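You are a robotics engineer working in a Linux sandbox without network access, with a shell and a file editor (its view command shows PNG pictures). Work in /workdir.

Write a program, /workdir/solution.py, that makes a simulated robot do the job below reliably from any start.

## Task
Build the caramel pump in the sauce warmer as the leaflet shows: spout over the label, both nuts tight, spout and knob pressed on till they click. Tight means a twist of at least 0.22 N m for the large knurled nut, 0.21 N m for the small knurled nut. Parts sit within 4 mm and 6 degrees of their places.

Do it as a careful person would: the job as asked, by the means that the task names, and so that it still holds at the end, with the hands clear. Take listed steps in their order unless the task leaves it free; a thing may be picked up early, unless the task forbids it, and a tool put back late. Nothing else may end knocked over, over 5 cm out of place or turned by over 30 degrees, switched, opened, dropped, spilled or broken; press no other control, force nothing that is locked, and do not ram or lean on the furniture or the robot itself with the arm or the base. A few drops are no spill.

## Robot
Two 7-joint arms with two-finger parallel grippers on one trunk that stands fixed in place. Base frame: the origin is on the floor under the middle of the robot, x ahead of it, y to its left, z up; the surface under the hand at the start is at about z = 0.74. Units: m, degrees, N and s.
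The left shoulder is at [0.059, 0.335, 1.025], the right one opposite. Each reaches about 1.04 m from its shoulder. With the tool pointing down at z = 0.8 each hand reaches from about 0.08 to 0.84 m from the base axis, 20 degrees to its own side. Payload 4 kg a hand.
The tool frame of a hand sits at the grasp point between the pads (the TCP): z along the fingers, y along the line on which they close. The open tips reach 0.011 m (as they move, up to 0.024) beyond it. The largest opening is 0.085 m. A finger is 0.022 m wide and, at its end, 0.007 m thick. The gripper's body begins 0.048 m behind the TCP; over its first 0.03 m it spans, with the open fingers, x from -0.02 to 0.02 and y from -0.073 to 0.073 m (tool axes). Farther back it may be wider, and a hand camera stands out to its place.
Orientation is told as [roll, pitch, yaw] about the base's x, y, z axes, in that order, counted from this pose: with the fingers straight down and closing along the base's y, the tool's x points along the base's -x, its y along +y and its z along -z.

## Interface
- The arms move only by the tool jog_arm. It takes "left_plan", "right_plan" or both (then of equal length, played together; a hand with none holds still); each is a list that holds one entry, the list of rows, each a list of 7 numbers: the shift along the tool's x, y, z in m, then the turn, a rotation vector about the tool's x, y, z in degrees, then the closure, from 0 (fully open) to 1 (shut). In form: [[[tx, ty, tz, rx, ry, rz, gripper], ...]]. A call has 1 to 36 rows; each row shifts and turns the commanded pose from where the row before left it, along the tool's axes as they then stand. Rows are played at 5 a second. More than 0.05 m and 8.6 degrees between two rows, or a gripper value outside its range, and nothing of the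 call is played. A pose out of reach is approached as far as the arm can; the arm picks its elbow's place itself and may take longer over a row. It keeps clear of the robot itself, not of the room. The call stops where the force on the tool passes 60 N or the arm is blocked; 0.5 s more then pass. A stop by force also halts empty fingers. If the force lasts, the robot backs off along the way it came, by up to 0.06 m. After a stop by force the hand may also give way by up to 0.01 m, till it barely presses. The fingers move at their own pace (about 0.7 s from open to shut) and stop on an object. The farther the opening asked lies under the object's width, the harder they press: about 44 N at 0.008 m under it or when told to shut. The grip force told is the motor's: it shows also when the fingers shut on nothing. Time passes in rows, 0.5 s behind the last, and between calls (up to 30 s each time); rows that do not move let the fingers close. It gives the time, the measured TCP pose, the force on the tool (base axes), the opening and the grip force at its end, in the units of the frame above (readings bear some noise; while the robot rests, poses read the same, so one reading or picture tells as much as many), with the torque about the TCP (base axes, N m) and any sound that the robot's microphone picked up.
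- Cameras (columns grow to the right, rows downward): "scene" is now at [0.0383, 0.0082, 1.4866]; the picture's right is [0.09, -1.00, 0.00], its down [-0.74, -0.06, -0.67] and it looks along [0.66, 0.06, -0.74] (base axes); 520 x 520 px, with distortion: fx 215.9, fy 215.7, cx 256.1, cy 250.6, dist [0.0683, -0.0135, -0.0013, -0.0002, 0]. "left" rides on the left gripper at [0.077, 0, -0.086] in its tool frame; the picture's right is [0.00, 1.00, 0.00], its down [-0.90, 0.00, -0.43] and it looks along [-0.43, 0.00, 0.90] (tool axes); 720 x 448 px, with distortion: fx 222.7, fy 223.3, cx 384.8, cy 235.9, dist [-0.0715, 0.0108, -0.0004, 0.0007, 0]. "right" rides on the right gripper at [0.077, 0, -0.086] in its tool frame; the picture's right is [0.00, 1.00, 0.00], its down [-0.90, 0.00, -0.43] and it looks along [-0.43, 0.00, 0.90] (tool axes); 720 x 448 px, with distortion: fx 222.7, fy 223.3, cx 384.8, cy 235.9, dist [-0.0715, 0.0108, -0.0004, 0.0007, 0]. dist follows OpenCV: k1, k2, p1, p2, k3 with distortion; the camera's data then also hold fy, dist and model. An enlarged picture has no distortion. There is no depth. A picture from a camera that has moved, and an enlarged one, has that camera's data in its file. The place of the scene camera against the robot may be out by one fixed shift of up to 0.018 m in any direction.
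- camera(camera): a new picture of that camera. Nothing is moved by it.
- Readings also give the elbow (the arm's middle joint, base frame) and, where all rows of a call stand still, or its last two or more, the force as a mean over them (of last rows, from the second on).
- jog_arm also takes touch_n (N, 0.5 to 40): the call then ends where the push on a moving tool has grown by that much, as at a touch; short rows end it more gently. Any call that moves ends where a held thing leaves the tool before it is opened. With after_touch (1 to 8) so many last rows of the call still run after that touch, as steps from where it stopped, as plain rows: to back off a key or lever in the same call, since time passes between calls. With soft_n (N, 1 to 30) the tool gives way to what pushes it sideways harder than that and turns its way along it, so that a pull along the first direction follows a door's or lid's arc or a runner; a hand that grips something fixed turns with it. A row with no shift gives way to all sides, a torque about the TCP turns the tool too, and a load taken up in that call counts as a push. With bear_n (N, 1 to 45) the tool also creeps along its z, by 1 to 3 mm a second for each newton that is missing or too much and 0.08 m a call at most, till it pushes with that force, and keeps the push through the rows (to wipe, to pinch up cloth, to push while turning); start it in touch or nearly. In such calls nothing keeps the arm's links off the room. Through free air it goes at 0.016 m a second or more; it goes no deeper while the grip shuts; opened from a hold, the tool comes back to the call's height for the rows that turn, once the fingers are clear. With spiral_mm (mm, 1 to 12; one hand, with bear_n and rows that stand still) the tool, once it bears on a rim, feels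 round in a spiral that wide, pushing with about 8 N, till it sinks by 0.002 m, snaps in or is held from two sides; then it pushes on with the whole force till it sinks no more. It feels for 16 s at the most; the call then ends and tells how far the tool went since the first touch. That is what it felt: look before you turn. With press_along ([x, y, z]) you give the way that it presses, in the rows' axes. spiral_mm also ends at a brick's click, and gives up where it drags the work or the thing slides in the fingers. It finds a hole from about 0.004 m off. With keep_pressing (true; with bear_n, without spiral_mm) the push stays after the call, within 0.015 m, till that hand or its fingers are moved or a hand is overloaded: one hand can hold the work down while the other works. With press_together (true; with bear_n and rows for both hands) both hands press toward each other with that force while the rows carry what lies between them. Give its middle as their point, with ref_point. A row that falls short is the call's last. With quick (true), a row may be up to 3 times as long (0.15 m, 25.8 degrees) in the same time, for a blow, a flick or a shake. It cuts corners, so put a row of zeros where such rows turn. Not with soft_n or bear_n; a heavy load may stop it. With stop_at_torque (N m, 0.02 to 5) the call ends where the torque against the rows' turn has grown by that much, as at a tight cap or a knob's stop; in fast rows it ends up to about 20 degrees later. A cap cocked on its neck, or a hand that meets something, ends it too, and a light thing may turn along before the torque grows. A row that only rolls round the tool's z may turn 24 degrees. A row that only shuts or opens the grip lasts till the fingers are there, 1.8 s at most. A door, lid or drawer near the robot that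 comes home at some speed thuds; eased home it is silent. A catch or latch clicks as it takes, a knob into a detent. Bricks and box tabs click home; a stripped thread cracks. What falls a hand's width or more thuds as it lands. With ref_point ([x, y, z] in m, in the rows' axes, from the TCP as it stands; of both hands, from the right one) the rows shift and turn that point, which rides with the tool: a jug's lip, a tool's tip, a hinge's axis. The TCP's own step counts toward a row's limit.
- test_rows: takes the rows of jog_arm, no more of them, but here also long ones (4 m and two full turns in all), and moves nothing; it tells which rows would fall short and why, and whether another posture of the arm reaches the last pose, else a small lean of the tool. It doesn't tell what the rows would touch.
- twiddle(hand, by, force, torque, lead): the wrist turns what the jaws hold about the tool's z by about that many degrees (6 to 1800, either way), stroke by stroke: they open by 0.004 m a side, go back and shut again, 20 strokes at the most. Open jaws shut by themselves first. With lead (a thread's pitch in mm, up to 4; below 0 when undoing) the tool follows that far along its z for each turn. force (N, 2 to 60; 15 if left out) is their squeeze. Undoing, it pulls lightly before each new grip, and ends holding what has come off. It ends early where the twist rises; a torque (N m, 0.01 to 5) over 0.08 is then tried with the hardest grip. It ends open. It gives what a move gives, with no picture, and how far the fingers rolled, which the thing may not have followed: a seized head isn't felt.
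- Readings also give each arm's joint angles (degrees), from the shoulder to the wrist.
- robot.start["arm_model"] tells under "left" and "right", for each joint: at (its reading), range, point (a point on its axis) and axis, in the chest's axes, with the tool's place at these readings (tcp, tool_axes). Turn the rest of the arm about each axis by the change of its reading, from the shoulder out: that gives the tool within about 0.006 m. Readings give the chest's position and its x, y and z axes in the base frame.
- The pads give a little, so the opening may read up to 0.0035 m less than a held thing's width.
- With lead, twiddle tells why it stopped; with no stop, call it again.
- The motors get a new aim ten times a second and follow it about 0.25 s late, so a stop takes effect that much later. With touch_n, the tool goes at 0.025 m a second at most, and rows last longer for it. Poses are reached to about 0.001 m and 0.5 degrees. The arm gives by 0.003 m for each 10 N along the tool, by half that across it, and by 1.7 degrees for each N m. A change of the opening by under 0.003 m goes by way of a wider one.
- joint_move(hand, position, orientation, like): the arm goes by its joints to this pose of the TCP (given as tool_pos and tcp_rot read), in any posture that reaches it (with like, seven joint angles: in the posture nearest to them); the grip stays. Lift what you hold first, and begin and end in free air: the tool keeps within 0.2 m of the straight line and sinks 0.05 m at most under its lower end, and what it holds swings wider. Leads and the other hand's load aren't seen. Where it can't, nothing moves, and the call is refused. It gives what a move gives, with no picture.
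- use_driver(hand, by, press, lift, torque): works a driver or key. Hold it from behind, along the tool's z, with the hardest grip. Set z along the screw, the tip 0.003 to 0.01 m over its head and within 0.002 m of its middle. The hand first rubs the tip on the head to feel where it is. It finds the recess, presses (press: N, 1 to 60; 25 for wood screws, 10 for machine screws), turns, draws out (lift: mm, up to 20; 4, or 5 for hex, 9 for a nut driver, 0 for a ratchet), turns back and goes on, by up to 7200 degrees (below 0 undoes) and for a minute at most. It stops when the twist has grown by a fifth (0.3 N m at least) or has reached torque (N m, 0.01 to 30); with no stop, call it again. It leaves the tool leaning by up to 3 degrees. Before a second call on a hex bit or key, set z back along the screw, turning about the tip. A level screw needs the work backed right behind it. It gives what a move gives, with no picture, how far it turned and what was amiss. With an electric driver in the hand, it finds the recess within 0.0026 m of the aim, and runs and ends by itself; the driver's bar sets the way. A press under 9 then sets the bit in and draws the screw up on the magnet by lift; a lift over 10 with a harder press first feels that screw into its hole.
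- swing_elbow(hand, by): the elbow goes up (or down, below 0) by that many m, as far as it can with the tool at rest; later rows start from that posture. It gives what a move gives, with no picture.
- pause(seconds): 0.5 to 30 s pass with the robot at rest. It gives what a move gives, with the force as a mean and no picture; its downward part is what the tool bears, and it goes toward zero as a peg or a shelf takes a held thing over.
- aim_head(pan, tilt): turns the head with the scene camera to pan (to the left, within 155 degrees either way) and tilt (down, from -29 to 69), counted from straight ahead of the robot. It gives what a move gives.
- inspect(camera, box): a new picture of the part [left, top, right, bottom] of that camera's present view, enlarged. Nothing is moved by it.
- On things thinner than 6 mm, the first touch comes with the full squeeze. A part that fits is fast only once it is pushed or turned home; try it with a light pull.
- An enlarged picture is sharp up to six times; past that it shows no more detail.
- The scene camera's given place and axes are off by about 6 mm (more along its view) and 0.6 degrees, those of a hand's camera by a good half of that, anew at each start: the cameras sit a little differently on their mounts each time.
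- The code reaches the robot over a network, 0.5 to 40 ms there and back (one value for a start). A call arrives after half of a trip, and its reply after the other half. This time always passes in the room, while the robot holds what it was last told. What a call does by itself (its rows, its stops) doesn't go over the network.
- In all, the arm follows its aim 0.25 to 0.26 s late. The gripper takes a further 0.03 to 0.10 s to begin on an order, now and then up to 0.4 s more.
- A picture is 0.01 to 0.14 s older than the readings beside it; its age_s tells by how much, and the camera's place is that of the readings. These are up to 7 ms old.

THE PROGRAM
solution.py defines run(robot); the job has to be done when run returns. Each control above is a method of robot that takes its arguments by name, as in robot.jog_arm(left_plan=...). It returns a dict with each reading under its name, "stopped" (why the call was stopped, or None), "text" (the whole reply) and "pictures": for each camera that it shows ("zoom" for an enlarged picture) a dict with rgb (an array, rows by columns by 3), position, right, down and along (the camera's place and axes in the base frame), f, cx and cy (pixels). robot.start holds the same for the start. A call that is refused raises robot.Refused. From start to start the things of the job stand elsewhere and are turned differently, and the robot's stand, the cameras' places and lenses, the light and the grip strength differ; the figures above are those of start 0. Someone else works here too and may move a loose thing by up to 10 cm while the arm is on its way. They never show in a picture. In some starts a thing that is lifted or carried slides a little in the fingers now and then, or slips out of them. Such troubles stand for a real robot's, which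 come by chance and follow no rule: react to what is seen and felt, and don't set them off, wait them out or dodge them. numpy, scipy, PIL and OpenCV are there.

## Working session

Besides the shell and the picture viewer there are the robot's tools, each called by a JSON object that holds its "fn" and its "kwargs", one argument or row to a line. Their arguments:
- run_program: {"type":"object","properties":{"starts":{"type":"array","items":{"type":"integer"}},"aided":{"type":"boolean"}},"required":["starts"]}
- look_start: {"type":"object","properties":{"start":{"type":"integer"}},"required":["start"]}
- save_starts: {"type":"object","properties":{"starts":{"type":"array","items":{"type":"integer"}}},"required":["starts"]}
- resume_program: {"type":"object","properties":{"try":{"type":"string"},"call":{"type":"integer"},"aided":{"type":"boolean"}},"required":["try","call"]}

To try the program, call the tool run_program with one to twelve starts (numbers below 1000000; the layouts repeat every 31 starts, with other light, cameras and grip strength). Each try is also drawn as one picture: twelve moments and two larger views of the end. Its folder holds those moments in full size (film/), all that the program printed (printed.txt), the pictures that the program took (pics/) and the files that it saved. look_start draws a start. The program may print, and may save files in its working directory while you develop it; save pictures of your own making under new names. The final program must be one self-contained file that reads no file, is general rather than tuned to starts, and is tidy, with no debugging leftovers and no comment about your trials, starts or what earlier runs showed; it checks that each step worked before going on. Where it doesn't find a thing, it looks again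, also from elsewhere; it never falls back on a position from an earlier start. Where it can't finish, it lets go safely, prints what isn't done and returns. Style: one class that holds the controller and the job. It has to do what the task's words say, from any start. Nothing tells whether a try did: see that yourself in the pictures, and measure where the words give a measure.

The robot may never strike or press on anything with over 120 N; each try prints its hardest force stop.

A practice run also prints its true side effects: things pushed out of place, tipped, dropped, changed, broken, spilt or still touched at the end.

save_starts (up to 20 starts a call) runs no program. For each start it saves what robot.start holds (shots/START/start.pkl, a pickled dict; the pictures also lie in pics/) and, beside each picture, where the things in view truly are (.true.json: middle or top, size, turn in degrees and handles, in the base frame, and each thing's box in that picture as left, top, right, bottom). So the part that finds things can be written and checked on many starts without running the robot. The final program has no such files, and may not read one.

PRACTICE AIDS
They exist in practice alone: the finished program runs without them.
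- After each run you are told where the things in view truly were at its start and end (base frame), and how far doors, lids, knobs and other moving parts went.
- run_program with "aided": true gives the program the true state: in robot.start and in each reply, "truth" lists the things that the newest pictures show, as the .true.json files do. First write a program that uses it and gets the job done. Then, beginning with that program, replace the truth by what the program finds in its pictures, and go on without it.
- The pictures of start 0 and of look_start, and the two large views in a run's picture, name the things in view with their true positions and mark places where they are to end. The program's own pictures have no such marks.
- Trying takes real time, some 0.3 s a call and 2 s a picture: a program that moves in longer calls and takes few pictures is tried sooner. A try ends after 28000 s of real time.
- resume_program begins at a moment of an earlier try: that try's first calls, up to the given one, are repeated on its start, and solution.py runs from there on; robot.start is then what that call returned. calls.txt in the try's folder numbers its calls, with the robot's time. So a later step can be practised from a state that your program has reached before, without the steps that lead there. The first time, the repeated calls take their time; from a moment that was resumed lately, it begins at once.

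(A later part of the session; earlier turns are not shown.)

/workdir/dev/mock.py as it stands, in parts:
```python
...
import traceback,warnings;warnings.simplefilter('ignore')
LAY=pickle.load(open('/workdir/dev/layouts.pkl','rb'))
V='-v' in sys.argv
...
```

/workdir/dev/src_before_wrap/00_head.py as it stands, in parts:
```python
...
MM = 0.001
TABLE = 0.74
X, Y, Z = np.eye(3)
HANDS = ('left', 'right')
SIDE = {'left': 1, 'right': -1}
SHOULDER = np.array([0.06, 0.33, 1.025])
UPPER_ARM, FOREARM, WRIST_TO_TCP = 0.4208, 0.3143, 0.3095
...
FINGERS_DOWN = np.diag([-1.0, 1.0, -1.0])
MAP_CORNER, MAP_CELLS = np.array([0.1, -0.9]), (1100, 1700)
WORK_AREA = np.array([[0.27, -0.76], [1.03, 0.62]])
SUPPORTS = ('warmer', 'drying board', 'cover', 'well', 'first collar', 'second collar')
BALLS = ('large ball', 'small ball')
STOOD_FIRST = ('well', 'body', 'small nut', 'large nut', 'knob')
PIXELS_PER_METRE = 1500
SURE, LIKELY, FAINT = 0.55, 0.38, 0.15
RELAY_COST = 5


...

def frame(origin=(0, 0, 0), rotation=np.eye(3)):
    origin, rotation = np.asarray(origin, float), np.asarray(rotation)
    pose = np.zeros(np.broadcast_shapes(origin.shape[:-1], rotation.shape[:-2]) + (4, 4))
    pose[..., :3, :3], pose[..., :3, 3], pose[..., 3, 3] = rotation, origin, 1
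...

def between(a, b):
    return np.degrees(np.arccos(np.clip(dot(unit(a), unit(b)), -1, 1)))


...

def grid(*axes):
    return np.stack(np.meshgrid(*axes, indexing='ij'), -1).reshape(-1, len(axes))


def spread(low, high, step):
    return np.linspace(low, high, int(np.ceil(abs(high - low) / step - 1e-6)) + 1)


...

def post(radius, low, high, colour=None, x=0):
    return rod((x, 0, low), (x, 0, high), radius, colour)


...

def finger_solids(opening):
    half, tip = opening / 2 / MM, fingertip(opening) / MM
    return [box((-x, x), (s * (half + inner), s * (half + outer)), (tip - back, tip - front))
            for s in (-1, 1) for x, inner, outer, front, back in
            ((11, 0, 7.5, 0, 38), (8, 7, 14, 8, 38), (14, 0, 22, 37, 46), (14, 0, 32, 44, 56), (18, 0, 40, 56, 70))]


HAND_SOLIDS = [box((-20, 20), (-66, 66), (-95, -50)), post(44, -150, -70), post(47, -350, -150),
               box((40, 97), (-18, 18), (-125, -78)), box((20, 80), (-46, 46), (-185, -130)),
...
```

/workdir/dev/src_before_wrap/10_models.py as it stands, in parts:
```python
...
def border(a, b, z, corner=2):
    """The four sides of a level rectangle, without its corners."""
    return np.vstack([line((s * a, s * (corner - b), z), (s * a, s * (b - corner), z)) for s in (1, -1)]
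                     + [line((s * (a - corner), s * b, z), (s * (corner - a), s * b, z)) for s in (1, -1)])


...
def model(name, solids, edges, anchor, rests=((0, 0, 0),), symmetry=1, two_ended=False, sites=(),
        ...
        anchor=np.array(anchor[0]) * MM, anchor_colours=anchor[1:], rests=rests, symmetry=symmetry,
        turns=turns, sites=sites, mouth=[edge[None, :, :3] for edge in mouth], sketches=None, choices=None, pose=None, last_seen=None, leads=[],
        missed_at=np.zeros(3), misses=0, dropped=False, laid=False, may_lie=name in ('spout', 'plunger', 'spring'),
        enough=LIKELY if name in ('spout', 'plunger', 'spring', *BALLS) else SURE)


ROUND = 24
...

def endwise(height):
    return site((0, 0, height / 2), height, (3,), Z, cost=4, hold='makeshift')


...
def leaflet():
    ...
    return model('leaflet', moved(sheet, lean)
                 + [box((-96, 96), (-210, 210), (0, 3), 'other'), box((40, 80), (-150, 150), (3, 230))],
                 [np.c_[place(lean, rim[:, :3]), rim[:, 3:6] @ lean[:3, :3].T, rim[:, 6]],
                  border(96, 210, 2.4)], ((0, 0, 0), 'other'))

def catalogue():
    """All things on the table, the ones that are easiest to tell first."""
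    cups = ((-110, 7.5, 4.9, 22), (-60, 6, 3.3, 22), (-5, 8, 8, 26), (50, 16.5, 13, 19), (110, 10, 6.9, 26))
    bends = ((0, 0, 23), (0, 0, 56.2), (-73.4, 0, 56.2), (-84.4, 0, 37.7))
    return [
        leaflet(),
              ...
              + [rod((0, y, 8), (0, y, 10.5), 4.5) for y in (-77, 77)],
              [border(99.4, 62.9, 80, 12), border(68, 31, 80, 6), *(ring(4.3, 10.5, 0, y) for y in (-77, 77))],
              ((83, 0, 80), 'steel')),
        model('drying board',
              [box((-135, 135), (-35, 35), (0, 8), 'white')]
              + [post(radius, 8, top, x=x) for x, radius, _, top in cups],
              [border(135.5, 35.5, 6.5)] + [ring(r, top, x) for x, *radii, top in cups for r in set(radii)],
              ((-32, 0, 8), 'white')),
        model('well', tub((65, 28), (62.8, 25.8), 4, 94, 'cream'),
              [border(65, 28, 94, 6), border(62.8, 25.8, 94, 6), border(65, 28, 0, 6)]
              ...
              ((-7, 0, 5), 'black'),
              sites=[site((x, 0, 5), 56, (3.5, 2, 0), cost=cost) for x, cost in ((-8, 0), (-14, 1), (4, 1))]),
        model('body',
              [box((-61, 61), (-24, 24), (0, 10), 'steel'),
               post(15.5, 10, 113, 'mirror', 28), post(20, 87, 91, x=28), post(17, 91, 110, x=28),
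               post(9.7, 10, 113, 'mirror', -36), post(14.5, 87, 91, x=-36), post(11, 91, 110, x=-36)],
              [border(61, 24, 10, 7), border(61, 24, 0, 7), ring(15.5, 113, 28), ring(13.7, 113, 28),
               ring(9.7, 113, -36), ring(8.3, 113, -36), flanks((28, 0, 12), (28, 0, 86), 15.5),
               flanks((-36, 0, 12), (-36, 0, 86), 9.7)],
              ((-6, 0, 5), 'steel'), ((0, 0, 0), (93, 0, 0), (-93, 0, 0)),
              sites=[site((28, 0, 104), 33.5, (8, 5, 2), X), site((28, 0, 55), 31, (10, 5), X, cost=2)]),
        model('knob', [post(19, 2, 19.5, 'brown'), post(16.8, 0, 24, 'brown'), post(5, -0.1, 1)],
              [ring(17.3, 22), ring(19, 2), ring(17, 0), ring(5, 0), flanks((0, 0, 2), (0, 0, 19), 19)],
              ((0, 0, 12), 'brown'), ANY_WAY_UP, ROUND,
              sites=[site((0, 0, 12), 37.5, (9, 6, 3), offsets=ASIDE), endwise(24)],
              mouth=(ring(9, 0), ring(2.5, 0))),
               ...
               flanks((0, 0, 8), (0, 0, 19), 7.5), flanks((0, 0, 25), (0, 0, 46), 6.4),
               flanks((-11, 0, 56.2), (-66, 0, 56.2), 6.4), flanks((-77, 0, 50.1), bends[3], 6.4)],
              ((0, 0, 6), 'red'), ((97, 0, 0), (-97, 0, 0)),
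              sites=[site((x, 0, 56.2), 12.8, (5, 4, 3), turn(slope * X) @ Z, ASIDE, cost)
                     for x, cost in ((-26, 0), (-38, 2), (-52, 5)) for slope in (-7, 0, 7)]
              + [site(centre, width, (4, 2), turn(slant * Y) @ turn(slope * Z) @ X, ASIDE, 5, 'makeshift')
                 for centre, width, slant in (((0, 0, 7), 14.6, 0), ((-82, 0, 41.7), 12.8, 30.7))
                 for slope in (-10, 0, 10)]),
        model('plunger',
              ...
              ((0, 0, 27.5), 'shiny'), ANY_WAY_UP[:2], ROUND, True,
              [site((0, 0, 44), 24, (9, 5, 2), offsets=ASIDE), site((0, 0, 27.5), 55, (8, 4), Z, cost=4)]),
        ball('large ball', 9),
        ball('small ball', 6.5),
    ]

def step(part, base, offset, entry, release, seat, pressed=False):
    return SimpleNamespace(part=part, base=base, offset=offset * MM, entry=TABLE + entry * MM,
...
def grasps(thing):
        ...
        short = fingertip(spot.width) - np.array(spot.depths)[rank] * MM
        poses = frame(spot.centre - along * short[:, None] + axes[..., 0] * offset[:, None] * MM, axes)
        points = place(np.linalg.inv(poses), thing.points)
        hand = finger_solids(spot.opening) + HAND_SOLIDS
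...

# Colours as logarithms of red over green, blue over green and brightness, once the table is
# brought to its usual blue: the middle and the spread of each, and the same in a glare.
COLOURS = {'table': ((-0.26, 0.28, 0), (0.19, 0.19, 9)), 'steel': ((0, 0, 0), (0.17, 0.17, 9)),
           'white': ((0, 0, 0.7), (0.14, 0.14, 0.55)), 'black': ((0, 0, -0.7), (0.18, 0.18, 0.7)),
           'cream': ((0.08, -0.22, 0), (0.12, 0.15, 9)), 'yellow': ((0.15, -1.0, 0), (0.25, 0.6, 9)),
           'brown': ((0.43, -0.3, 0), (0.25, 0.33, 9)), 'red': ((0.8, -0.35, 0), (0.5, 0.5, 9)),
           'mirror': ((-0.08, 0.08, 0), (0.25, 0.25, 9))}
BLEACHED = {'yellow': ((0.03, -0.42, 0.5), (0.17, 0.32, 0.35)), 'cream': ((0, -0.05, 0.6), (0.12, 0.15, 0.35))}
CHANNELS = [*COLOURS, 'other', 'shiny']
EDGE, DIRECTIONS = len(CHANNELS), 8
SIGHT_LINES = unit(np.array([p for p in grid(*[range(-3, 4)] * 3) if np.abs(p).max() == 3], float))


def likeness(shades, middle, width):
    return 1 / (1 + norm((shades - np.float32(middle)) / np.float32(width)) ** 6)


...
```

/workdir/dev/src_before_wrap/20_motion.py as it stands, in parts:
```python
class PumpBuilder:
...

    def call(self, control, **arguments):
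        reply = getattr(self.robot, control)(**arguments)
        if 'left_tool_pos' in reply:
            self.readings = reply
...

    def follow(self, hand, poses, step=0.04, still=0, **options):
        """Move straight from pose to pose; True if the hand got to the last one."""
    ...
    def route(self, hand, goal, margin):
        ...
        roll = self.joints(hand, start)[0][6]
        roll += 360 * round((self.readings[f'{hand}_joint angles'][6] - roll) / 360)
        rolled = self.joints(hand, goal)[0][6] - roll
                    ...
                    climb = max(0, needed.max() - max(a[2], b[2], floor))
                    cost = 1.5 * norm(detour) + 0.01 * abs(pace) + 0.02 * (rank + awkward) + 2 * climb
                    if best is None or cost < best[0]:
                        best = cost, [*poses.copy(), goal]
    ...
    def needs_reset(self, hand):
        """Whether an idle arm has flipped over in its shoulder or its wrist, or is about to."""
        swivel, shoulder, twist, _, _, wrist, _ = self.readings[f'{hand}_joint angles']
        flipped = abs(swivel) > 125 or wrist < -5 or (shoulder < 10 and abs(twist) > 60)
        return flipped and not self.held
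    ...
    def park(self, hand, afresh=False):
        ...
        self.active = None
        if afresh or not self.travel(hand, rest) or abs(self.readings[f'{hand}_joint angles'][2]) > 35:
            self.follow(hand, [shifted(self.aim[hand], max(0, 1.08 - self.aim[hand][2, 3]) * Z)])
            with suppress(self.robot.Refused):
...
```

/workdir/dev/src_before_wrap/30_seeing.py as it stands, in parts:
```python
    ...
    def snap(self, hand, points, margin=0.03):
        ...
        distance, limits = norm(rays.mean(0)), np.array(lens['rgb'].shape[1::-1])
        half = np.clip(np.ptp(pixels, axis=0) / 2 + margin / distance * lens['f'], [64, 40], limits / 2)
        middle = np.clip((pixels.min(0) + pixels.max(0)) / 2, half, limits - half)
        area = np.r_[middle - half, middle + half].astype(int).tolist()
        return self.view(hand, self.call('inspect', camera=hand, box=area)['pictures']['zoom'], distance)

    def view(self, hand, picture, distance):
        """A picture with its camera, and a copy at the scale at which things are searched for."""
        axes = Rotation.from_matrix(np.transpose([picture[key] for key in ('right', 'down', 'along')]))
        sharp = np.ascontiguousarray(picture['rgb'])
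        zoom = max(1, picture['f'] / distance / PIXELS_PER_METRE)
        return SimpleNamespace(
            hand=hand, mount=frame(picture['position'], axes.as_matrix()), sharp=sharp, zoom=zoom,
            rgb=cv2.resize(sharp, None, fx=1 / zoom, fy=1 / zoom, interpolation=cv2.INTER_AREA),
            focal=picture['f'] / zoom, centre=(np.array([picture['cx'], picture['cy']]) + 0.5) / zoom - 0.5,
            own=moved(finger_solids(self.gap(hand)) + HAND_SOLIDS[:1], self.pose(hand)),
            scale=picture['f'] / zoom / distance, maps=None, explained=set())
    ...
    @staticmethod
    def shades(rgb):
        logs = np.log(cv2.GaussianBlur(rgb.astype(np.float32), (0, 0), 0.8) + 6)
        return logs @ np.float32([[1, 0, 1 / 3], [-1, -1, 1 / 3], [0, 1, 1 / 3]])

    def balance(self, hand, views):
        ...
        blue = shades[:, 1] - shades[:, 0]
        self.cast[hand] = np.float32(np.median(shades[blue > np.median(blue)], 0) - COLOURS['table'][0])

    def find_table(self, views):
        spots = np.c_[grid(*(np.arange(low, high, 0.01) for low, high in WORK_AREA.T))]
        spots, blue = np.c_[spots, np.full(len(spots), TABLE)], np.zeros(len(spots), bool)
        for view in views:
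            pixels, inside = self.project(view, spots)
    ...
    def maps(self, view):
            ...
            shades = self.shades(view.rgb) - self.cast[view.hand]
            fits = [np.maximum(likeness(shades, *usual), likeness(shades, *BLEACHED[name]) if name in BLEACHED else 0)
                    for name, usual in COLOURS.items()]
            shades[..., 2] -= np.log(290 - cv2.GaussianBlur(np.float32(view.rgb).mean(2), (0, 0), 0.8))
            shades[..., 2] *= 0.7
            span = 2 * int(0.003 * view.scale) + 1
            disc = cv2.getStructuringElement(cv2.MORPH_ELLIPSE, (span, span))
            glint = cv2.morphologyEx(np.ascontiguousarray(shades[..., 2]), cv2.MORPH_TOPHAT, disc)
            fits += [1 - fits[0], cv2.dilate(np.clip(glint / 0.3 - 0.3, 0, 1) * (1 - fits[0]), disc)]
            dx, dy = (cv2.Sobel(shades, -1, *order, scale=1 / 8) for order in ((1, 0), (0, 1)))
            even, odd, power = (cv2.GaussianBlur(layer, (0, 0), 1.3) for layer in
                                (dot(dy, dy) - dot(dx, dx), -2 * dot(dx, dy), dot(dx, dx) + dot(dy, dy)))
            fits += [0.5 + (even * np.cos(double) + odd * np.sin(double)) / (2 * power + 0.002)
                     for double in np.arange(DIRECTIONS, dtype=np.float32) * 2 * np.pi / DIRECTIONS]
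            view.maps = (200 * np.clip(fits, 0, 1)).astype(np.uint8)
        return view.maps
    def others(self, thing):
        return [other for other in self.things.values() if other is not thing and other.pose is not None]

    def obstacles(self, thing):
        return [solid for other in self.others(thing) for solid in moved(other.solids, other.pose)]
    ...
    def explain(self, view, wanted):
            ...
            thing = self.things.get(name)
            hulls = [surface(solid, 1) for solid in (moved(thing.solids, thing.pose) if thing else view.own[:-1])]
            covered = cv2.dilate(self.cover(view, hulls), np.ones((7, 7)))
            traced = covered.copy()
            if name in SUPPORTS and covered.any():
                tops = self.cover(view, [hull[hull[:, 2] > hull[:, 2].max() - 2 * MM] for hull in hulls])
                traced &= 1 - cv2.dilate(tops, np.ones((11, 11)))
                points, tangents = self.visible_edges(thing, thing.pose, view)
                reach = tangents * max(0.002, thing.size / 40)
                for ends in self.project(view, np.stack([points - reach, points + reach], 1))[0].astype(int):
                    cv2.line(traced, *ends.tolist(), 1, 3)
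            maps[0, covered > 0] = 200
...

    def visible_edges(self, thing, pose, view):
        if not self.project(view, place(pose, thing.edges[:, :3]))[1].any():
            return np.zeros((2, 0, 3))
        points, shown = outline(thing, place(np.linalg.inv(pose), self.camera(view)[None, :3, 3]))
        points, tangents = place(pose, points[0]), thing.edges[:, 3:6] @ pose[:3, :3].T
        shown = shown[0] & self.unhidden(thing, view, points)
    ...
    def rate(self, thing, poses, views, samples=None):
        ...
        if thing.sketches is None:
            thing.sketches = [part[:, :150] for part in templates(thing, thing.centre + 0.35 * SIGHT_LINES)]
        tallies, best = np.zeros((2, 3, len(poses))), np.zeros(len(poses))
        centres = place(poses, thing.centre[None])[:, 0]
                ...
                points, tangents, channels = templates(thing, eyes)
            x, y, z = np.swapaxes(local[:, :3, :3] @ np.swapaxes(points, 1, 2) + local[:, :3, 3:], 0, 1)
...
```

```bash
cd /workdir; cat > /tmp/w1.py <<'E'
import sys;sys.path.insert(0,'/workdir/dev')
from sub import sub
f='00_head.py'
sub(f,'''            for s in (-1, 1) for x, inner, outer, front, back in
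            ((11, 0, 7.5, 0, 38), (8, 7, 14, 8, 38), (14, 0, 22, 37, 46), (14, 0, 32, 44, 56), (18, 0, 40, 56, 70))]
''','''            for s in (-1, 1) for x, inner, outer, front, back in FINGER]
''')
sub(f,'''def finger_solids(opening):
''','''def finger_solids(opening):
    """The two fingers at this opening, in the tool's frame."""
''')
sub(f,'''HAND_SOLIDS = [box''','''# A finger as boxes, in mm: half width, inner and outer side from the pad, both ends from the tip.
FINGER = ((11, 0, 7.5, 0, 38), (8, 7, 14, 8, 38), (14, 0, 22, 37, 46), (14, 0, 32, 44, 56),
          (18, 0, 40, 56, 70))
HAND_SOLIDS = [box''')
sub(f,'''def frame(origin=(0, 0, 0), rotation=np.eye(3)):
''','''def frame(origin=(0, 0, 0), rotation=np.eye(3)):
    """Pose (or poses) from an origin and a rotation matrix."""
''')
sub(f,'''def between(a, b):
''','''def between(a, b):
    """The angle between two directions."""
''')
sub(f,'''def grid(*axes):
''','''def grid(*axes):
    """All combinations of the values along these axes, one in each row."""
''')
sub(f,'''def spread(low, high, step):
''','''def spread(low, high, step):
    """Evenly spaced values, both ends included, at most a step apart."""
''')
sub(f,'''def post(radius, low, high, colour=None, x=0):
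''','''def post(radius, low, high, colour=None, x=0):
    """An upright cylinder; one without a colour marks a hole or a spot of no telling colour."""
''')
sub(f,'''TABLE = 0.74
X, Y, Z = np.eye(3)
HANDS''','''X, Y, Z = np.eye(3)

# The robot.
HANDS''')
sub(f,'''MAP_CORNER, MAP_CELLS =''','''
# The table: its height, its millimetre map and the part of it that is searched.
TABLE = 0.74
MAP_CORNER, MAP_CELLS =''')
sub(f,'''SUPPORTS = (''','''
# Things that others may lie on, the balls, and parts that are stood up before they are put in.
SUPPORTS = (''')
sub(f,'''PIXELS_PER_METRE = 1500
SURE, LIKELY, FAINT = 0.55, 0.38, 0.15
RELAY_COST = 5
''','''
# The scale of the search, the grades of a sighting, and what the planner charges for each move.
PIXELS_PER_METRE = 1500
SURE, LIKELY, FAINT = 0.55, 0.38, 0.15
RELAY_COST = 5
''')
f='10_models.py'
sub(f,'''    return np.vstack([line((s * a, s * (corner - b), z), (s * a, s * (b - corner), z)) for s in (1, -1)]
                     + [line((s * (a - corner), s * b, z), (s * (corner - a), s * b, z)) for s in (1, -1)])
''','''    short, long = b - corner, a - corner
    return np.vstack([line((s * a, -s * short, z), (s * a, s * short, z)) for s in (1, -1)]
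                     + [line((s * long, s * b, z), (-s * long, s * b, z)) for s in (1, -1)])
''')
sub(f,'''        turns=turns, sites=sites, mouth=[edge[None, :, :3] for edge in mouth], sketches=None, choices=None, pose=None, last_seen=None, leads=[],
        missed_at=np.zeros(3), misses=0, dropped=False, laid=False, may_lie=name in ('spout', 'plunger', 'spring'),
        enough=LIKELY if name in ('spout', 'plunger', 'spring', *BALLS) else SURE)
''','''        turns=turns, sites=sites, mouth=[edge[None, :, :3] for edge in mouth],
        sketches=None, choices=None, pose=None, last_seen=None, leads=[], missed_at=np.zeros(3),
        misses=0, dropped=False, laid=False, may_lie=name in SLENDER,
        enough=LIKELY if name in SLENDER + BALLS else SURE)
''')
sub('00_head.py','''# Things that others may lie on, the balls, and parts that are stood up before they are put in.
''','''# Things that others may lie on, parts that are hard to see, and those that are stood up first.
''')
sub('00_head.py','''STOOD_FIRST =''','''SLENDER = ('spout', 'plunger', 'spring')
STOOD_FIRST =''')
sub(f,'''                 + [box((-96, 96), (-210, 210), (0, 3), 'other'), box((40, 80), (-150, 150), (3, 230))],
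''','''                 + [box((-96, 96), (-210, 210), (0, 3), 'other'),
                    box((40, 80), (-150, 150), (3, 230))],
''')
sub(f,'''    cups = ((-110, 7.5, 4.9, 22), (-60, 6, 3.3, 22), (-5, 8, 8, 26), (50, 16.5, 13, 19), (110, 10, 6.9, 26))
''','''    cups = ((-110, 7.5, 4.9, 22), (-60, 6, 3.3, 22), (-5, 8, 8, 26), (50, 16.5, 13, 19),
            (110, 10, 6.9, 26))
''')
sub(f,'''              [border(99.4, 62.9, 80, 12), border(68, 31, 80, 6), *(ring(4.3, 10.5, 0, y) for y in (-77, 77))],
''','''              [border(99.4, 62.9, 80, 12), border(68, 31, 80, 6),
               *(ring(4.3, 10.5, 0, y) for y in (-77, 77))],
''')
sub(f,'''              [border(135.5, 35.5, 6.5)] + [ring(r, top, x) for x, *radii, top in cups for r in set(radii)],
''','''              [border(135.5, 35.5, 6.5)]
              + [ring(r, top, x) for x, *radii, top in cups for r in set(radii)],
''')
sub(f,'''              sites=[site((x, 0, 5), 56, (3.5, 2, 0), cost=cost) for x, cost in ((-8, 0), (-14, 1), (4, 1))]),
''','''              sites=[site((x, 0, 5), 56, (3.5, 2, 0), cost=cost)
                     for x, cost in ((-8, 0), (-14, 1), (4, 1))]),
''')
sub(f,'''               post(9.7, 10, 113, 'mirror', -36), post(14.5, 87, 91, x=-36), post(11, 91, 110, x=-36)],
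              [border(61, 24, 10, 7), border(61, 24, 0, 7), ring(15.5, 113, 28), ring(13.7, 113, 28),
               ring(9.7, 113, -36), ring(8.3, 113, -36), flanks((28, 0, 12), (28, 0, 86), 15.5),
               flanks((-36, 0, 12), (-36, 0, 86), 9.7)],
''','''               post(9.7, 10, 113, 'mirror', -36), post(14.5, 87, 91, x=-36),
               post(11, 91, 110, x=-36)],
              [border(61, 24, 10, 7), border(61, 24, 0, 7),
               ring(15.5, 113, 28), ring(13.7, 113, 28), ring(9.7, 113, -36), ring(8.3, 113, -36),
               flanks((28, 0, 12), (28, 0, 86), 15.5), flanks((-36, 0, 12), (-36, 0, 86), 9.7)],
''')
sub(f,'''              sites=[site((28, 0, 104), 33.5, (8, 5, 2), X), site((28, 0, 55), 31, (10, 5), X, cost=2)]),
''','''              sites=[site((28, 0, 104), 33.5, (8, 5, 2), X),
                     site((28, 0, 55), 31, (10, 5), X, cost=2)]),
''')
sub(f,'''              [ring(17.3, 22), ring(19, 2), ring(17, 0), ring(5, 0), flanks((0, 0, 2), (0, 0, 19), 19)],
''','''              [ring(17.3, 22), ring(19, 2), ring(17, 0), ring(5, 0),
               flanks((0, 0, 2), (0, 0, 19), 19)],
''')
sub(f,'''               flanks((-11, 0, 56.2), (-66, 0, 56.2), 6.4), flanks((-77, 0, 50.1), bends[3], 6.4)],
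''','''               flanks((-11, 0, 56.2), (-66, 0, 56.2), 6.4), flanks((-77, 0, 50.1), bends[3], 6.4)],
''')
sub(f,'''              + [site(centre, width, (4, 2), turn(slant * Y) @ turn(slope * Z) @ X, ASIDE, 5, 'makeshift')
''','''              + [site(centre, width, (4, 2), turn(slant * Y) @ turn(slope * Z) @ X, ASIDE, 5,
                      'makeshift')
''')
sub(f,'''              [site((0, 0, 44), 24, (9, 5, 2), offsets=ASIDE), site((0, 0, 27.5), 55, (8, 4), Z, cost=4)]),
''','''              [site((0, 0, 44), 24, (9, 5, 2), offsets=ASIDE),
               site((0, 0, 27.5), 55, (8, 4), Z, cost=4)]),
''')
sub(f,'''        poses = frame(spot.centre - along * short[:, None] + axes[..., 0] * offset[:, None] * MM, axes)
''','''        aside = axes[..., 0] * offset[:, None] * MM
        poses = frame(spot.centre - along * short[:, None] + aside, axes)
''')
sub(f,'''           'cream': ((0.08, -0.22, 0), (0.12, 0.15, 9)), 'yellow': ((0.15, -1.0, 0), (0.25, 0.6, 9)),
           'brown': ((0.43, -0.3, 0), (0.25, 0.33, 9)), 'red': ((0.8, -0.35, 0), (0.5, 0.5, 9)),
           'mirror': ((-0.08, 0.08, 0), (0.25, 0.25, 9))}
BLEACHED = {'yellow': ((0.03, -0.42, 0.5), (0.17, 0.32, 0.35)), 'cream': ((0, -0.05, 0.6), (0.12, 0.15, 0.35))}
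''','''           'cream': ((0.08, -0.22, 0), (0.12, 0.15, 9)),
           'yellow': ((0.15, -1.0, 0), (0.25, 0.6, 9)),
           'brown': ((0.43, -0.3, 0), (0.25, 0.33, 9)),
           'red': ((0.8, -0.35, 0), (0.5, 0.5, 9)),
           'mirror': ((-0.08, 0.08, 0), (0.25, 0.25, 9))}
BLEACHED = {'yellow': ((0.03, -0.42, 0.5), (0.17, 0.32, 0.35)),
            'cream': ((0, -0.05, 0.6), (0.12, 0.15, 0.35))}
''')
sub(f,'''COLOURS = {'table': ((-0.26, 0.28, 0), (0.19, 0.19, 9)), 'steel': ((0, 0, 0), (0.17, 0.17, 9)),
           'white': ((0, 0, 0.7), (0.14, 0.14, 0.55)), 'black': ((0, 0, -0.7), (0.18, 0.18, 0.7)),
''','''COLOURS = {'table': ((-0.26, 0.28, 0), (0.19, 0.19, 9)),
           'steel': ((0, 0, 0), (0.17, 0.17, 9)),
           'white': ((0, 0, 0.7), (0.14, 0.14, 0.55)),
           'black': ((0, 0, -0.7), (0.18, 0.18, 0.7)),
''')
sub(f,'''# Colours as logarithms''','''# -------------------------------------------------------------------------------------- looks

# Colours as logarithms''')
sub(f,'''def step(part, base, offset''','''# --------------------------------------------------------------------------- steps and grasps

def step(part, base, offset''')
sub(f,'''def endwise(height):
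''','''def endwise(height):
    """A makeshift site for taking a short round part by its two ends."""
''')
sub(f,'''def likeness(shades, middle, width):
''','''def likeness(shades, middle, width):
    """How well these shades fit a colour, from 0 to 1."""
''')
f='20_motion.py'
sub(f,'''                    cost = 1.5 * norm(detour) + 0.01 * abs(pace) + 0.02 * (rank + awkward) + 2 * climb
''','''                    cost = (1.5 * norm(detour) + 0.01 * abs(pace) + 0.02 * (rank + awkward)
                            + 2 * climb)
''')
sub(f,'''        if afresh or not self.travel(hand, rest) or abs(self.readings[f'{hand}_joint angles'][2]) > 35:
''','''        if afresh or not self.travel(hand, rest) or abs(self.arm(hand)[2]) > 35:
''')
sub(f,'''        swivel, shoulder, twist, _, _, wrist, _ = self.readings[f'{hand}_joint angles']
''','''        swivel, shoulder, twist, _, _, wrist, _ = self.arm(hand)
''')
sub(f,'''round((self.readings[f'{hand}_joint angles'][6] - roll) / 360)''','''round((self.arm(hand)[6] - roll) / 360)''')
sub(f,'''    def follow(self, hand''','''    def arm(self, hand):
        return self.readings[f'{hand}_joint angles']

    def follow(self, hand''')
sub(f,'''    def call(self, control, **arguments):
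''','''    def call(self, control, **arguments):
        """Work one of the robot's controls; keep its readings, and note if a part clicks home."""
''')
sub('70_job.py','''roll = self.readings[f'{hand}_joint angles'][6]''','''roll = self.arm(hand)[6]''')
sub('70_job.py','''(self.readings[f'{hand}_joint angles'][6] - roll)''','''(self.arm(hand)[6] - roll)''')
E
python3 /tmp/w1.py && awk 'length>100{print FILENAME":"FNR": "$0}' src/00* src/10* src/20*
```

```text
src/10_models.py:223:          step('small ball', 'body', -36, 129, 129, 25), step('large ball', 'body', 28, 129, 129, 26),
src/10_models.py:226:          step('small nut', 'body', -36, 129, 124, 124), step('large nut', 'body', 28, 129, 124, 124),
src/10_models.py:234: GLINTS = {'small ball': (1.5, 8.3, 0.35), 'large ball': (1.5, 13.7, 0.45), 'spring': (10.6, 13.7, 1.15)}
```

```bash
cd /workdir; cat > /tmp/w2.py <<'E'
import sys;sys.path.insert(0,'/workdir/dev')
from sub import sub
f='30_seeing.py'
sub(f,'''        half = np.clip(np.ptp(pixels, axis=0) / 2 + margin / distance * lens['f'], [64, 40], limits / 2)
''','''        half = np.ptp(pixels, axis=0) / 2 + margin / distance * lens['f']
        half = np.clip(half, [64, 40], limits / 2)
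''')
sub(f,'''        return self.view(hand, self.call('inspect', camera=hand, box=area)['pictures']['zoom'], distance)
''','''        picture = self.call('inspect', camera=hand, box=area)['pictures']['zoom']
        return self.view(hand, picture, distance)
''')
sub(f,'''        axes = Rotation.from_matrix(np.transpose([picture[key] for key in ('right', 'down', 'along')]))
''','''        axes = np.transpose([picture[key] for key in ('right', 'down', 'along')])
        mount = frame(picture['position'], Rotation.from_matrix(axes).as_matrix())
''')
sub(f,'''            hand=hand, mount=frame(picture['position'], axes.as_matrix()), sharp=sharp, zoom=zoom,
''','''            hand=hand, mount=mount, sharp=sharp, zoom=zoom, focal=picture['f'] / zoom,
''')
sub(f,'''            focal=picture['f'] / zoom, centre=(np.array([picture['cx'], picture['cy']]) + 0.5) / zoom - 0.5,
''','''            centre=(np.array([picture['cx'], picture['cy']]) + 0.5) / zoom - 0.5,
''')
sub(f,'''        self.cast[hand] = np.float32(np.median(shades[blue > np.median(blue)], 0) - COLOURS['table'][0])
''','''        table = np.median(shades[blue > np.median(blue)], 0)
        self.cast[hand] = np.float32(table - COLOURS['table'][0])
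''')
sub(f,'''    def find_table(self, views):
        spots = np.c_[grid(*(np.arange(low, high, 0.01) for low, high in WORK_AREA.T))]
''','''    def find_table(self, views):
        """Learn the table's outline from how far its colour reaches."""
        spots = grid(*(np.arange(low, high, 0.01) for low, high in WORK_AREA.T))
''')
sub(f,'''    def shades(rgb):
''','''    def shades(rgb):
        """A picture in the three logarithms by which colours are told."""
''')
sub(f,'''            fits = [np.maximum(likeness(shades, *usual), likeness(shades, *BLEACHED[name]) if name in BLEACHED else 0)
                    for name, usual in COLOURS.items()]
            shades[..., 2] -= np.log(290 - cv2.GaussianBlur(np.float32(view.rgb).mean(2), (0, 0), 0.8))
            shades[..., 2] *= 0.7
''','''            fits = [np.maximum(likeness(shades, *usual),
                               likeness(shades, *BLEACHED[name]) if name in BLEACHED else 0)
                    for name, usual in COLOURS.items()]
            grey = cv2.GaussianBlur(np.float32(view.rgb).mean(2), (0, 0), 0.8)
            shades[..., 2] = 0.7 * (shades[..., 2] - np.log(290 - grey))
''')
sub(f,'''            fits += [1 - fits[0], cv2.dilate(np.clip(glint / 0.3 - 0.3, 0, 1) * (1 - fits[0]), disc)]
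''','''            other = 1 - fits[0]
            fits += [other, cv2.dilate(np.clip(glint / 0.3 - 0.3, 0, 1) * other, disc)]
''')
sub(f,'''            even, odd, power = (cv2.GaussianBlur(layer, (0, 0), 1.3) for layer in
                                (dot(dy, dy) - dot(dx, dx), -2 * dot(dx, dy), dot(dx, dx) + dot(dy, dy)))
            fits += [0.5 + (even * np.cos(double) + odd * np.sin(double)) / (2 * power + 0.002)
                     for double in np.arange(DIRECTIONS, dtype=np.float32) * 2 * np.pi / DIRECTIONS]
''','''            tensor = dot(dy, dy) - dot(dx, dx), -2 * dot(dx, dy), dot(dx, dx) + dot(dy, dy)
            even, odd, power = (cv2.GaussianBlur(layer, (0, 0), 1.3) for layer in tensor)
            doubles = np.arange(DIRECTIONS, dtype=np.float32) * 2 * np.pi / DIRECTIONS
            fits += [0.5 + (even * np.cos(double) + odd * np.sin(double)) / (2 * power + 0.002)
                     for double in doubles]
''')
sub(f,'''        return [other for other in self.things.values() if other is not thing and other.pose is not None]
''','''        return [other for other in self.things.values()
                if other is not thing and other.pose is not None]
''')
sub(f,'''            hulls = [surface(solid, 1) for solid in (moved(thing.solids, thing.pose) if thing else view.own[:-1])]
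''','''            solids = moved(thing.solids, thing.pose) if thing else view.own[:-1]
            hulls = [surface(solid, 1) for solid in solids]
''')
sub(f,'''                tops = self.cover(view, [hull[hull[:, 2] > hull[:, 2].max() - 2 * MM] for hull in hulls])
                traced &= 1 - cv2.dilate(tops, np.ones((11, 11)))
''','''                tops = [hull[hull[:, 2] > hull[:, 2].max() - 2 * MM] for hull in hulls]
                traced &= 1 - cv2.dilate(self.cover(view, tops), np.ones((11, 11)))
''')
sub(f,'''                for ends in self.project(view, np.stack([points - reach, points + reach], 1))[0].astype(int):
''','''                strokes = np.stack([points - reach, points + reach], 1)
                for ends in self.project(view, strokes)[0].astype(int):
''')
sub(f,'''    def visible_edges(self, thing, pose, view):
''','''    def visible_edges(self, thing, pose, view):
        """The edge points of a thing in this pose that a view can show, and their directions."""
''')
sub(f,'''        points, shown = outline(thing, place(np.linalg.inv(pose), self.camera(view)[None, :3, 3]))
        points, tangents = place(pose, points[0])''','''        points, shown = outline(thing, place(np.linalg.inv(pose), self.camera(view)[None, :3, 3]))
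        points, tangents = place(pose, points[0])''')
sub(f,'''            thing.sketches = [part[:, :150] for part in templates(thing, thing.centre + 0.35 * SIGHT_LINES)]
''','''            all_round = thing.centre + 0.35 * SIGHT_LINES
            thing.sketches = [part[:, :150] for part in templates(thing, all_round)]
''')
sub(f,'''            x, y, z = np.swapaxes(local[:, :3, :3] @ np.swapaxes(points, 1, 2) + local[:, :3, 3:], 0, 1)
            dx, dy, dz = np.swapaxes(local[:, :3, :3] @ np.swapaxes(tangents, 1, 2), 0, 1)
            bearing = np.rint(np.arctan2(dy - dz * y / z, dx - dz * x / z) * (DIRECTIONS / np.pi)).astype(int)
''','''            axes, origins = local[:, :3, :3], local[:, :3, 3:]
            x, y, z = np.swapaxes(axes @ np.swapaxes(points, 1, 2) + origins, 0, 1)
            dx, dy, dz = np.swapaxes(axes @ np.swapaxes(tangents, 1, 2), 0, 1)
            bearing = np.arctan2(dy - dz * y / z, dx - dz * x / z)
            bearing = np.rint(bearing * (DIRECTIONS / np.pi)).astype(int)
''')
sub(f,'''            kinds = np.float32([channels == EDGE, (channels > 0) & (channels < EDGE), channels == 0])
''','''            coloured = (channels > 0) & (channels < EDGE)
            kinds = np.float32([channels == EDGE, coloured, channels == 0])
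''')
sub(f,'''            tally = np.array([dot(kinds, answers), dot(kinds, np.float32(inside))]) / np.maximum(kinds.sum(2), 1)
''','''            tally = np.array([dot(kinds, answers), dot(kinds, np.float32(inside))])
            tally /= np.maximum(kinds.sum(2), 1)
''')
sub(f,'''    def merit(tally):
''','''    def merit(tally):
        """One rating from the answers of a thing's edges, its colours and the table around it."""
''')
sub(f,'''        along = (normals[:, ::-1] * [1, -1])[:, None, None] * np.arange(-2, 3)[:, None] * 1.3 * view.zoom
''','''        tangents = normals[:, ::-1] * [1, -1]
        along = tangents[:, None, None] * np.arange(-2, 3)[:, None] * 1.3 * view.zoom
''')
sub(f,'''        profile = cv2.remap(view.sharp, where, None, cv2.INTER_LINEAR, borderMode=cv2.BORDER_REPLICATE)
''','''        profile = cv2.remap(view.sharp, where, None, cv2.INTER_LINEAR,
                            borderMode=cv2.BORDER_REPLICATE)
''')
sub(f,'''        pivot, gone = place(pose, (thing.centre if pivot is None else pivot)[None])[0], np.zeros(len(play) + 6)
''','''        pivot = place(pose, (thing.centre if pivot is None else pivot)[None])[0]
        gone = np.zeros(len(play) + 6)
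''')
sub(f,'''                normals = unit(self.project(view, points + 1e-4 * tangents)[0] - pixels)[:, ::-1] * [1, -1]
''','''                ahead = self.project(view, points + 1e-4 * tangents)[0]
                normals = unit(ahead - pixels)[:, ::-1] * [1, -1]
''')
sub(f,'''                pull = np.c_[normals * view.focal, -dot(normals, pixels - view.centre)] / depth[:, None]
''','''                pull = np.c_[normals * view.focal, -dot(normals, pixels - view.centre)]
                pull /= depth[:, None]
''')
sub(f,'''            gone += np.linalg.lstsq(np.vstack(rows) * root[:, None], np.concatenate(offsets) * root, rcond=None)[0]
''','''            gone += np.linalg.lstsq(np.vstack(rows) * root[:, None],
                                    np.concatenate(offsets) * root, rcond=None)[0]
''')
sub(f,'''    def resting_play(pose):
''','''    def resting_play(pose):
        """The play of a thing that stands or lies on something."""
''')
sub(f,'''        coloured = cv2.dilate(view.maps[CHANNELS.index(colour)], span if thing.size < 0.05 else np.ones((5, 5)))
''','''        coloured = cv2.dilate(view.maps[CHANNELS.index(colour)],
                              span if thing.size < 0.05 else np.ones((5, 5)))
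''')
sub(f,'''            nudges = grid(*[(-1, 0, 1)] * 2, [0], (-1, 0, 1) if len(yaws) > 1 else [0]) * [step, step, 0, 8]
''','''            sideways = -step, 0, step
            nudges = grid(sideways, sideways, [0], (-8, 0, 8) if len(yaws) > 1 else [0])
''')
sub(f,'''                    ratings[(norm(apart[:, :2]) < 1.5 * step) & (np.abs(wrap(apart[:, 3])) < 13)] = 0
''','''                    alike = (norm(apart[:, :2]) < 1.5 * step) & (np.abs(wrap(apart[:, 3])) < 13)
                    ratings[alike] = 0
''')
sub(f,'''        return SimpleNamespace(pose=pose, rating=rating, worth=rating * edges ** 0.4 * (0.6 if perched else 1))
''','''        worth = rating * edges ** 0.4 * (0.6 if perched else 1)
        return SimpleNamespace(pose=pose, rating=rating, worth=worth)
''')
sub(f,'''        leads = [self.lead(thing, self.fit(thing, pose, views, (2, 2, 1.5, 3, 3, 3)), views) for pose in poses[:3]]
''','''        leads = [self.lead(thing, self.fit(thing, pose, views, (2, 2, 1.5, 3, 3, 3)), views)
                 for pose in poses[:3]]
''')
f='40_finding.py'
sub(f,'''        leans, sides, backs = grid((0, 10, -10, 20, -20, 30), (0, 20, -20, 45, -45), (0, 0.04, 0.08, 0.14)).T
''','''        leans, sides, backs = grid((0, 10, -10, 20, -20, 30), (0, 20, -20, 45, -45),
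                                   (0, 0.04, 0.08, 0.14)).T
''')
sub(f,'''        costs = np.abs(leans) / 10 + np.abs(sides) / 40 + backs / 0.03 + self.strain(hand, shifted(poses, 0.02 * Z))
''','''        costs = (np.abs(leans) / 10 + np.abs(sides) / 40 + backs / 0.03
                 + self.strain(hand, shifted(poses, 0.02 * Z)))
''')
sub(f,'''            return norm(points.mean(0) - SHOULDER * [1, SIDE[hand], 1]) - 0.1 * (hand == self.active)
''','''            shoulder = SHOULDER * [1, SIDE[hand], 1]
            return norm(points.mean(0) - shoulder) - 0.1 * (hand == self.active)

''')
sub(f,'''        for hand, play in (('right', (5, 5, 0.1, 0.05, 0.05, 2)), ('left', (0.2, 0.2, 0.1, 0.05, 0.05, 0.1))):
''','''        for hand, play in (('right', (5, 5, 0.1, 0.05, 0.05, 2)),
                           ('left', (0.2, 0.2, 0.1, 0.05, 0.05, 0.1))):
''')
sub(f,'''                    pixels = self.project(view, points[self.unhidden(warmer, view, points)])[0].astype(int)
                    brown += list(self.maps(view)[CHANNELS.index('brown'), pixels[:, 1], pixels[:, 0]] / 200)
''','''                    shown = points[self.unhidden(warmer, view, points)]
                    columns, rows = self.project(view, shown)[0].astype(int).T
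                    brown += list(self.maps(view)[CHANNELS.index('brown'), rows, columns] / 200)
''')
sub(f,'''            leads.append(max((self.lead(ball, pose, views) for pose in fits), key=lambda lead: lead.rating))
        pairs = (leads[0], leads[3]), (leads[1], leads[2])
        for ball, lead in zip(balls, max(pairs, key=lambda pair: pair[0].rating * pair[1].rating)):
''','''            leads.append(max((self.lead(ball, fit, views) for fit in fits),
                             key=lambda lead: lead.rating))
        pairs = (leads[0], leads[3]), (leads[1], leads[2])
        for ball, lead in zip(balls, max(pairs, key=lambda pair: pair[0].rating * pair[1].rating)):
''')
sub(f,'''            best = self.lead(thing, self.fit(thing, pose, views, self.resting_play(pose), 3 * MM), views)
''','''            fitted = self.fit(thing, pose, views, self.resting_play(pose), 3 * MM)
            best = self.lead(thing, fitted, views)
''')
sub(f,'''                best = max([best, *self.search(thing, views, near=pose[:3, 3])], key=lambda lead: lead.worth)
            pose = best.pose
            if best.rating < FAINT or norm(place(pose, thing.points).mean(0) - points.mean(0)) < 0.015:
''','''                best = max([best, *self.search(thing, views, near=pose[:3, 3])],
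                           key=lambda lead: lead.worth)
            pose = best.pose
            off_centre = norm(place(pose, thing.points).mean(0) - points.mean(0))
            if best.rating < FAINT or off_centre < 0.015:
''')
sub(f,'''            best = tilted if tilted.rating > 1.12 * best.rating and self.leans(thing, tilted.pose) else best
''','''            if tilted.rating > 1.12 * best.rating and self.leans(thing, tilted.pose):
                best = tilted
''')
sub(f,'''        rim, hollow = (np.median(self.brightness(view, place(mouth_up, points))) for points in thing.mouth)
''','''        rim, hollow = (np.median(self.brightness(view, place(mouth_up, points)))
                       for points in thing.mouth)
''')
sub(f,'''        around = -self.clearance(self.height_map(0.1 * thing.size, [thing.name]), points * [1, 1, 0])
''','''        heights = self.height_map(0.1 * thing.size, [thing.name])
        around = -self.clearance(heights, points * [1, 1, 0])
''')
sub(f,'''    def leans(thing, pose):
''','''    def leans(thing, pose):
        """Whether a pose is none of those in which a thing rests by itself."""
''')
sub(f,'''                loose = [name for name in self.things if name not in ('warmer', 'leaflet', *self.built)]
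                self.take_stock(loose, self.overview(shift))
''','''                fixed = 'warmer', 'leaflet', *self.built
                loose = [name for name in self.things if name not in fixed]
                self.take_stock(loose, self.overview(shift))
''')
E
python3 /tmp/w2.py && awk 'length>100{print FILENAME":"FNR": "$0}' src/30* src/40*
```

```text
src/30_seeing.py:342:             poses = shifted(poses, -self.clearance(heights, place(poses, thing.points))[:, None] * Z)
```

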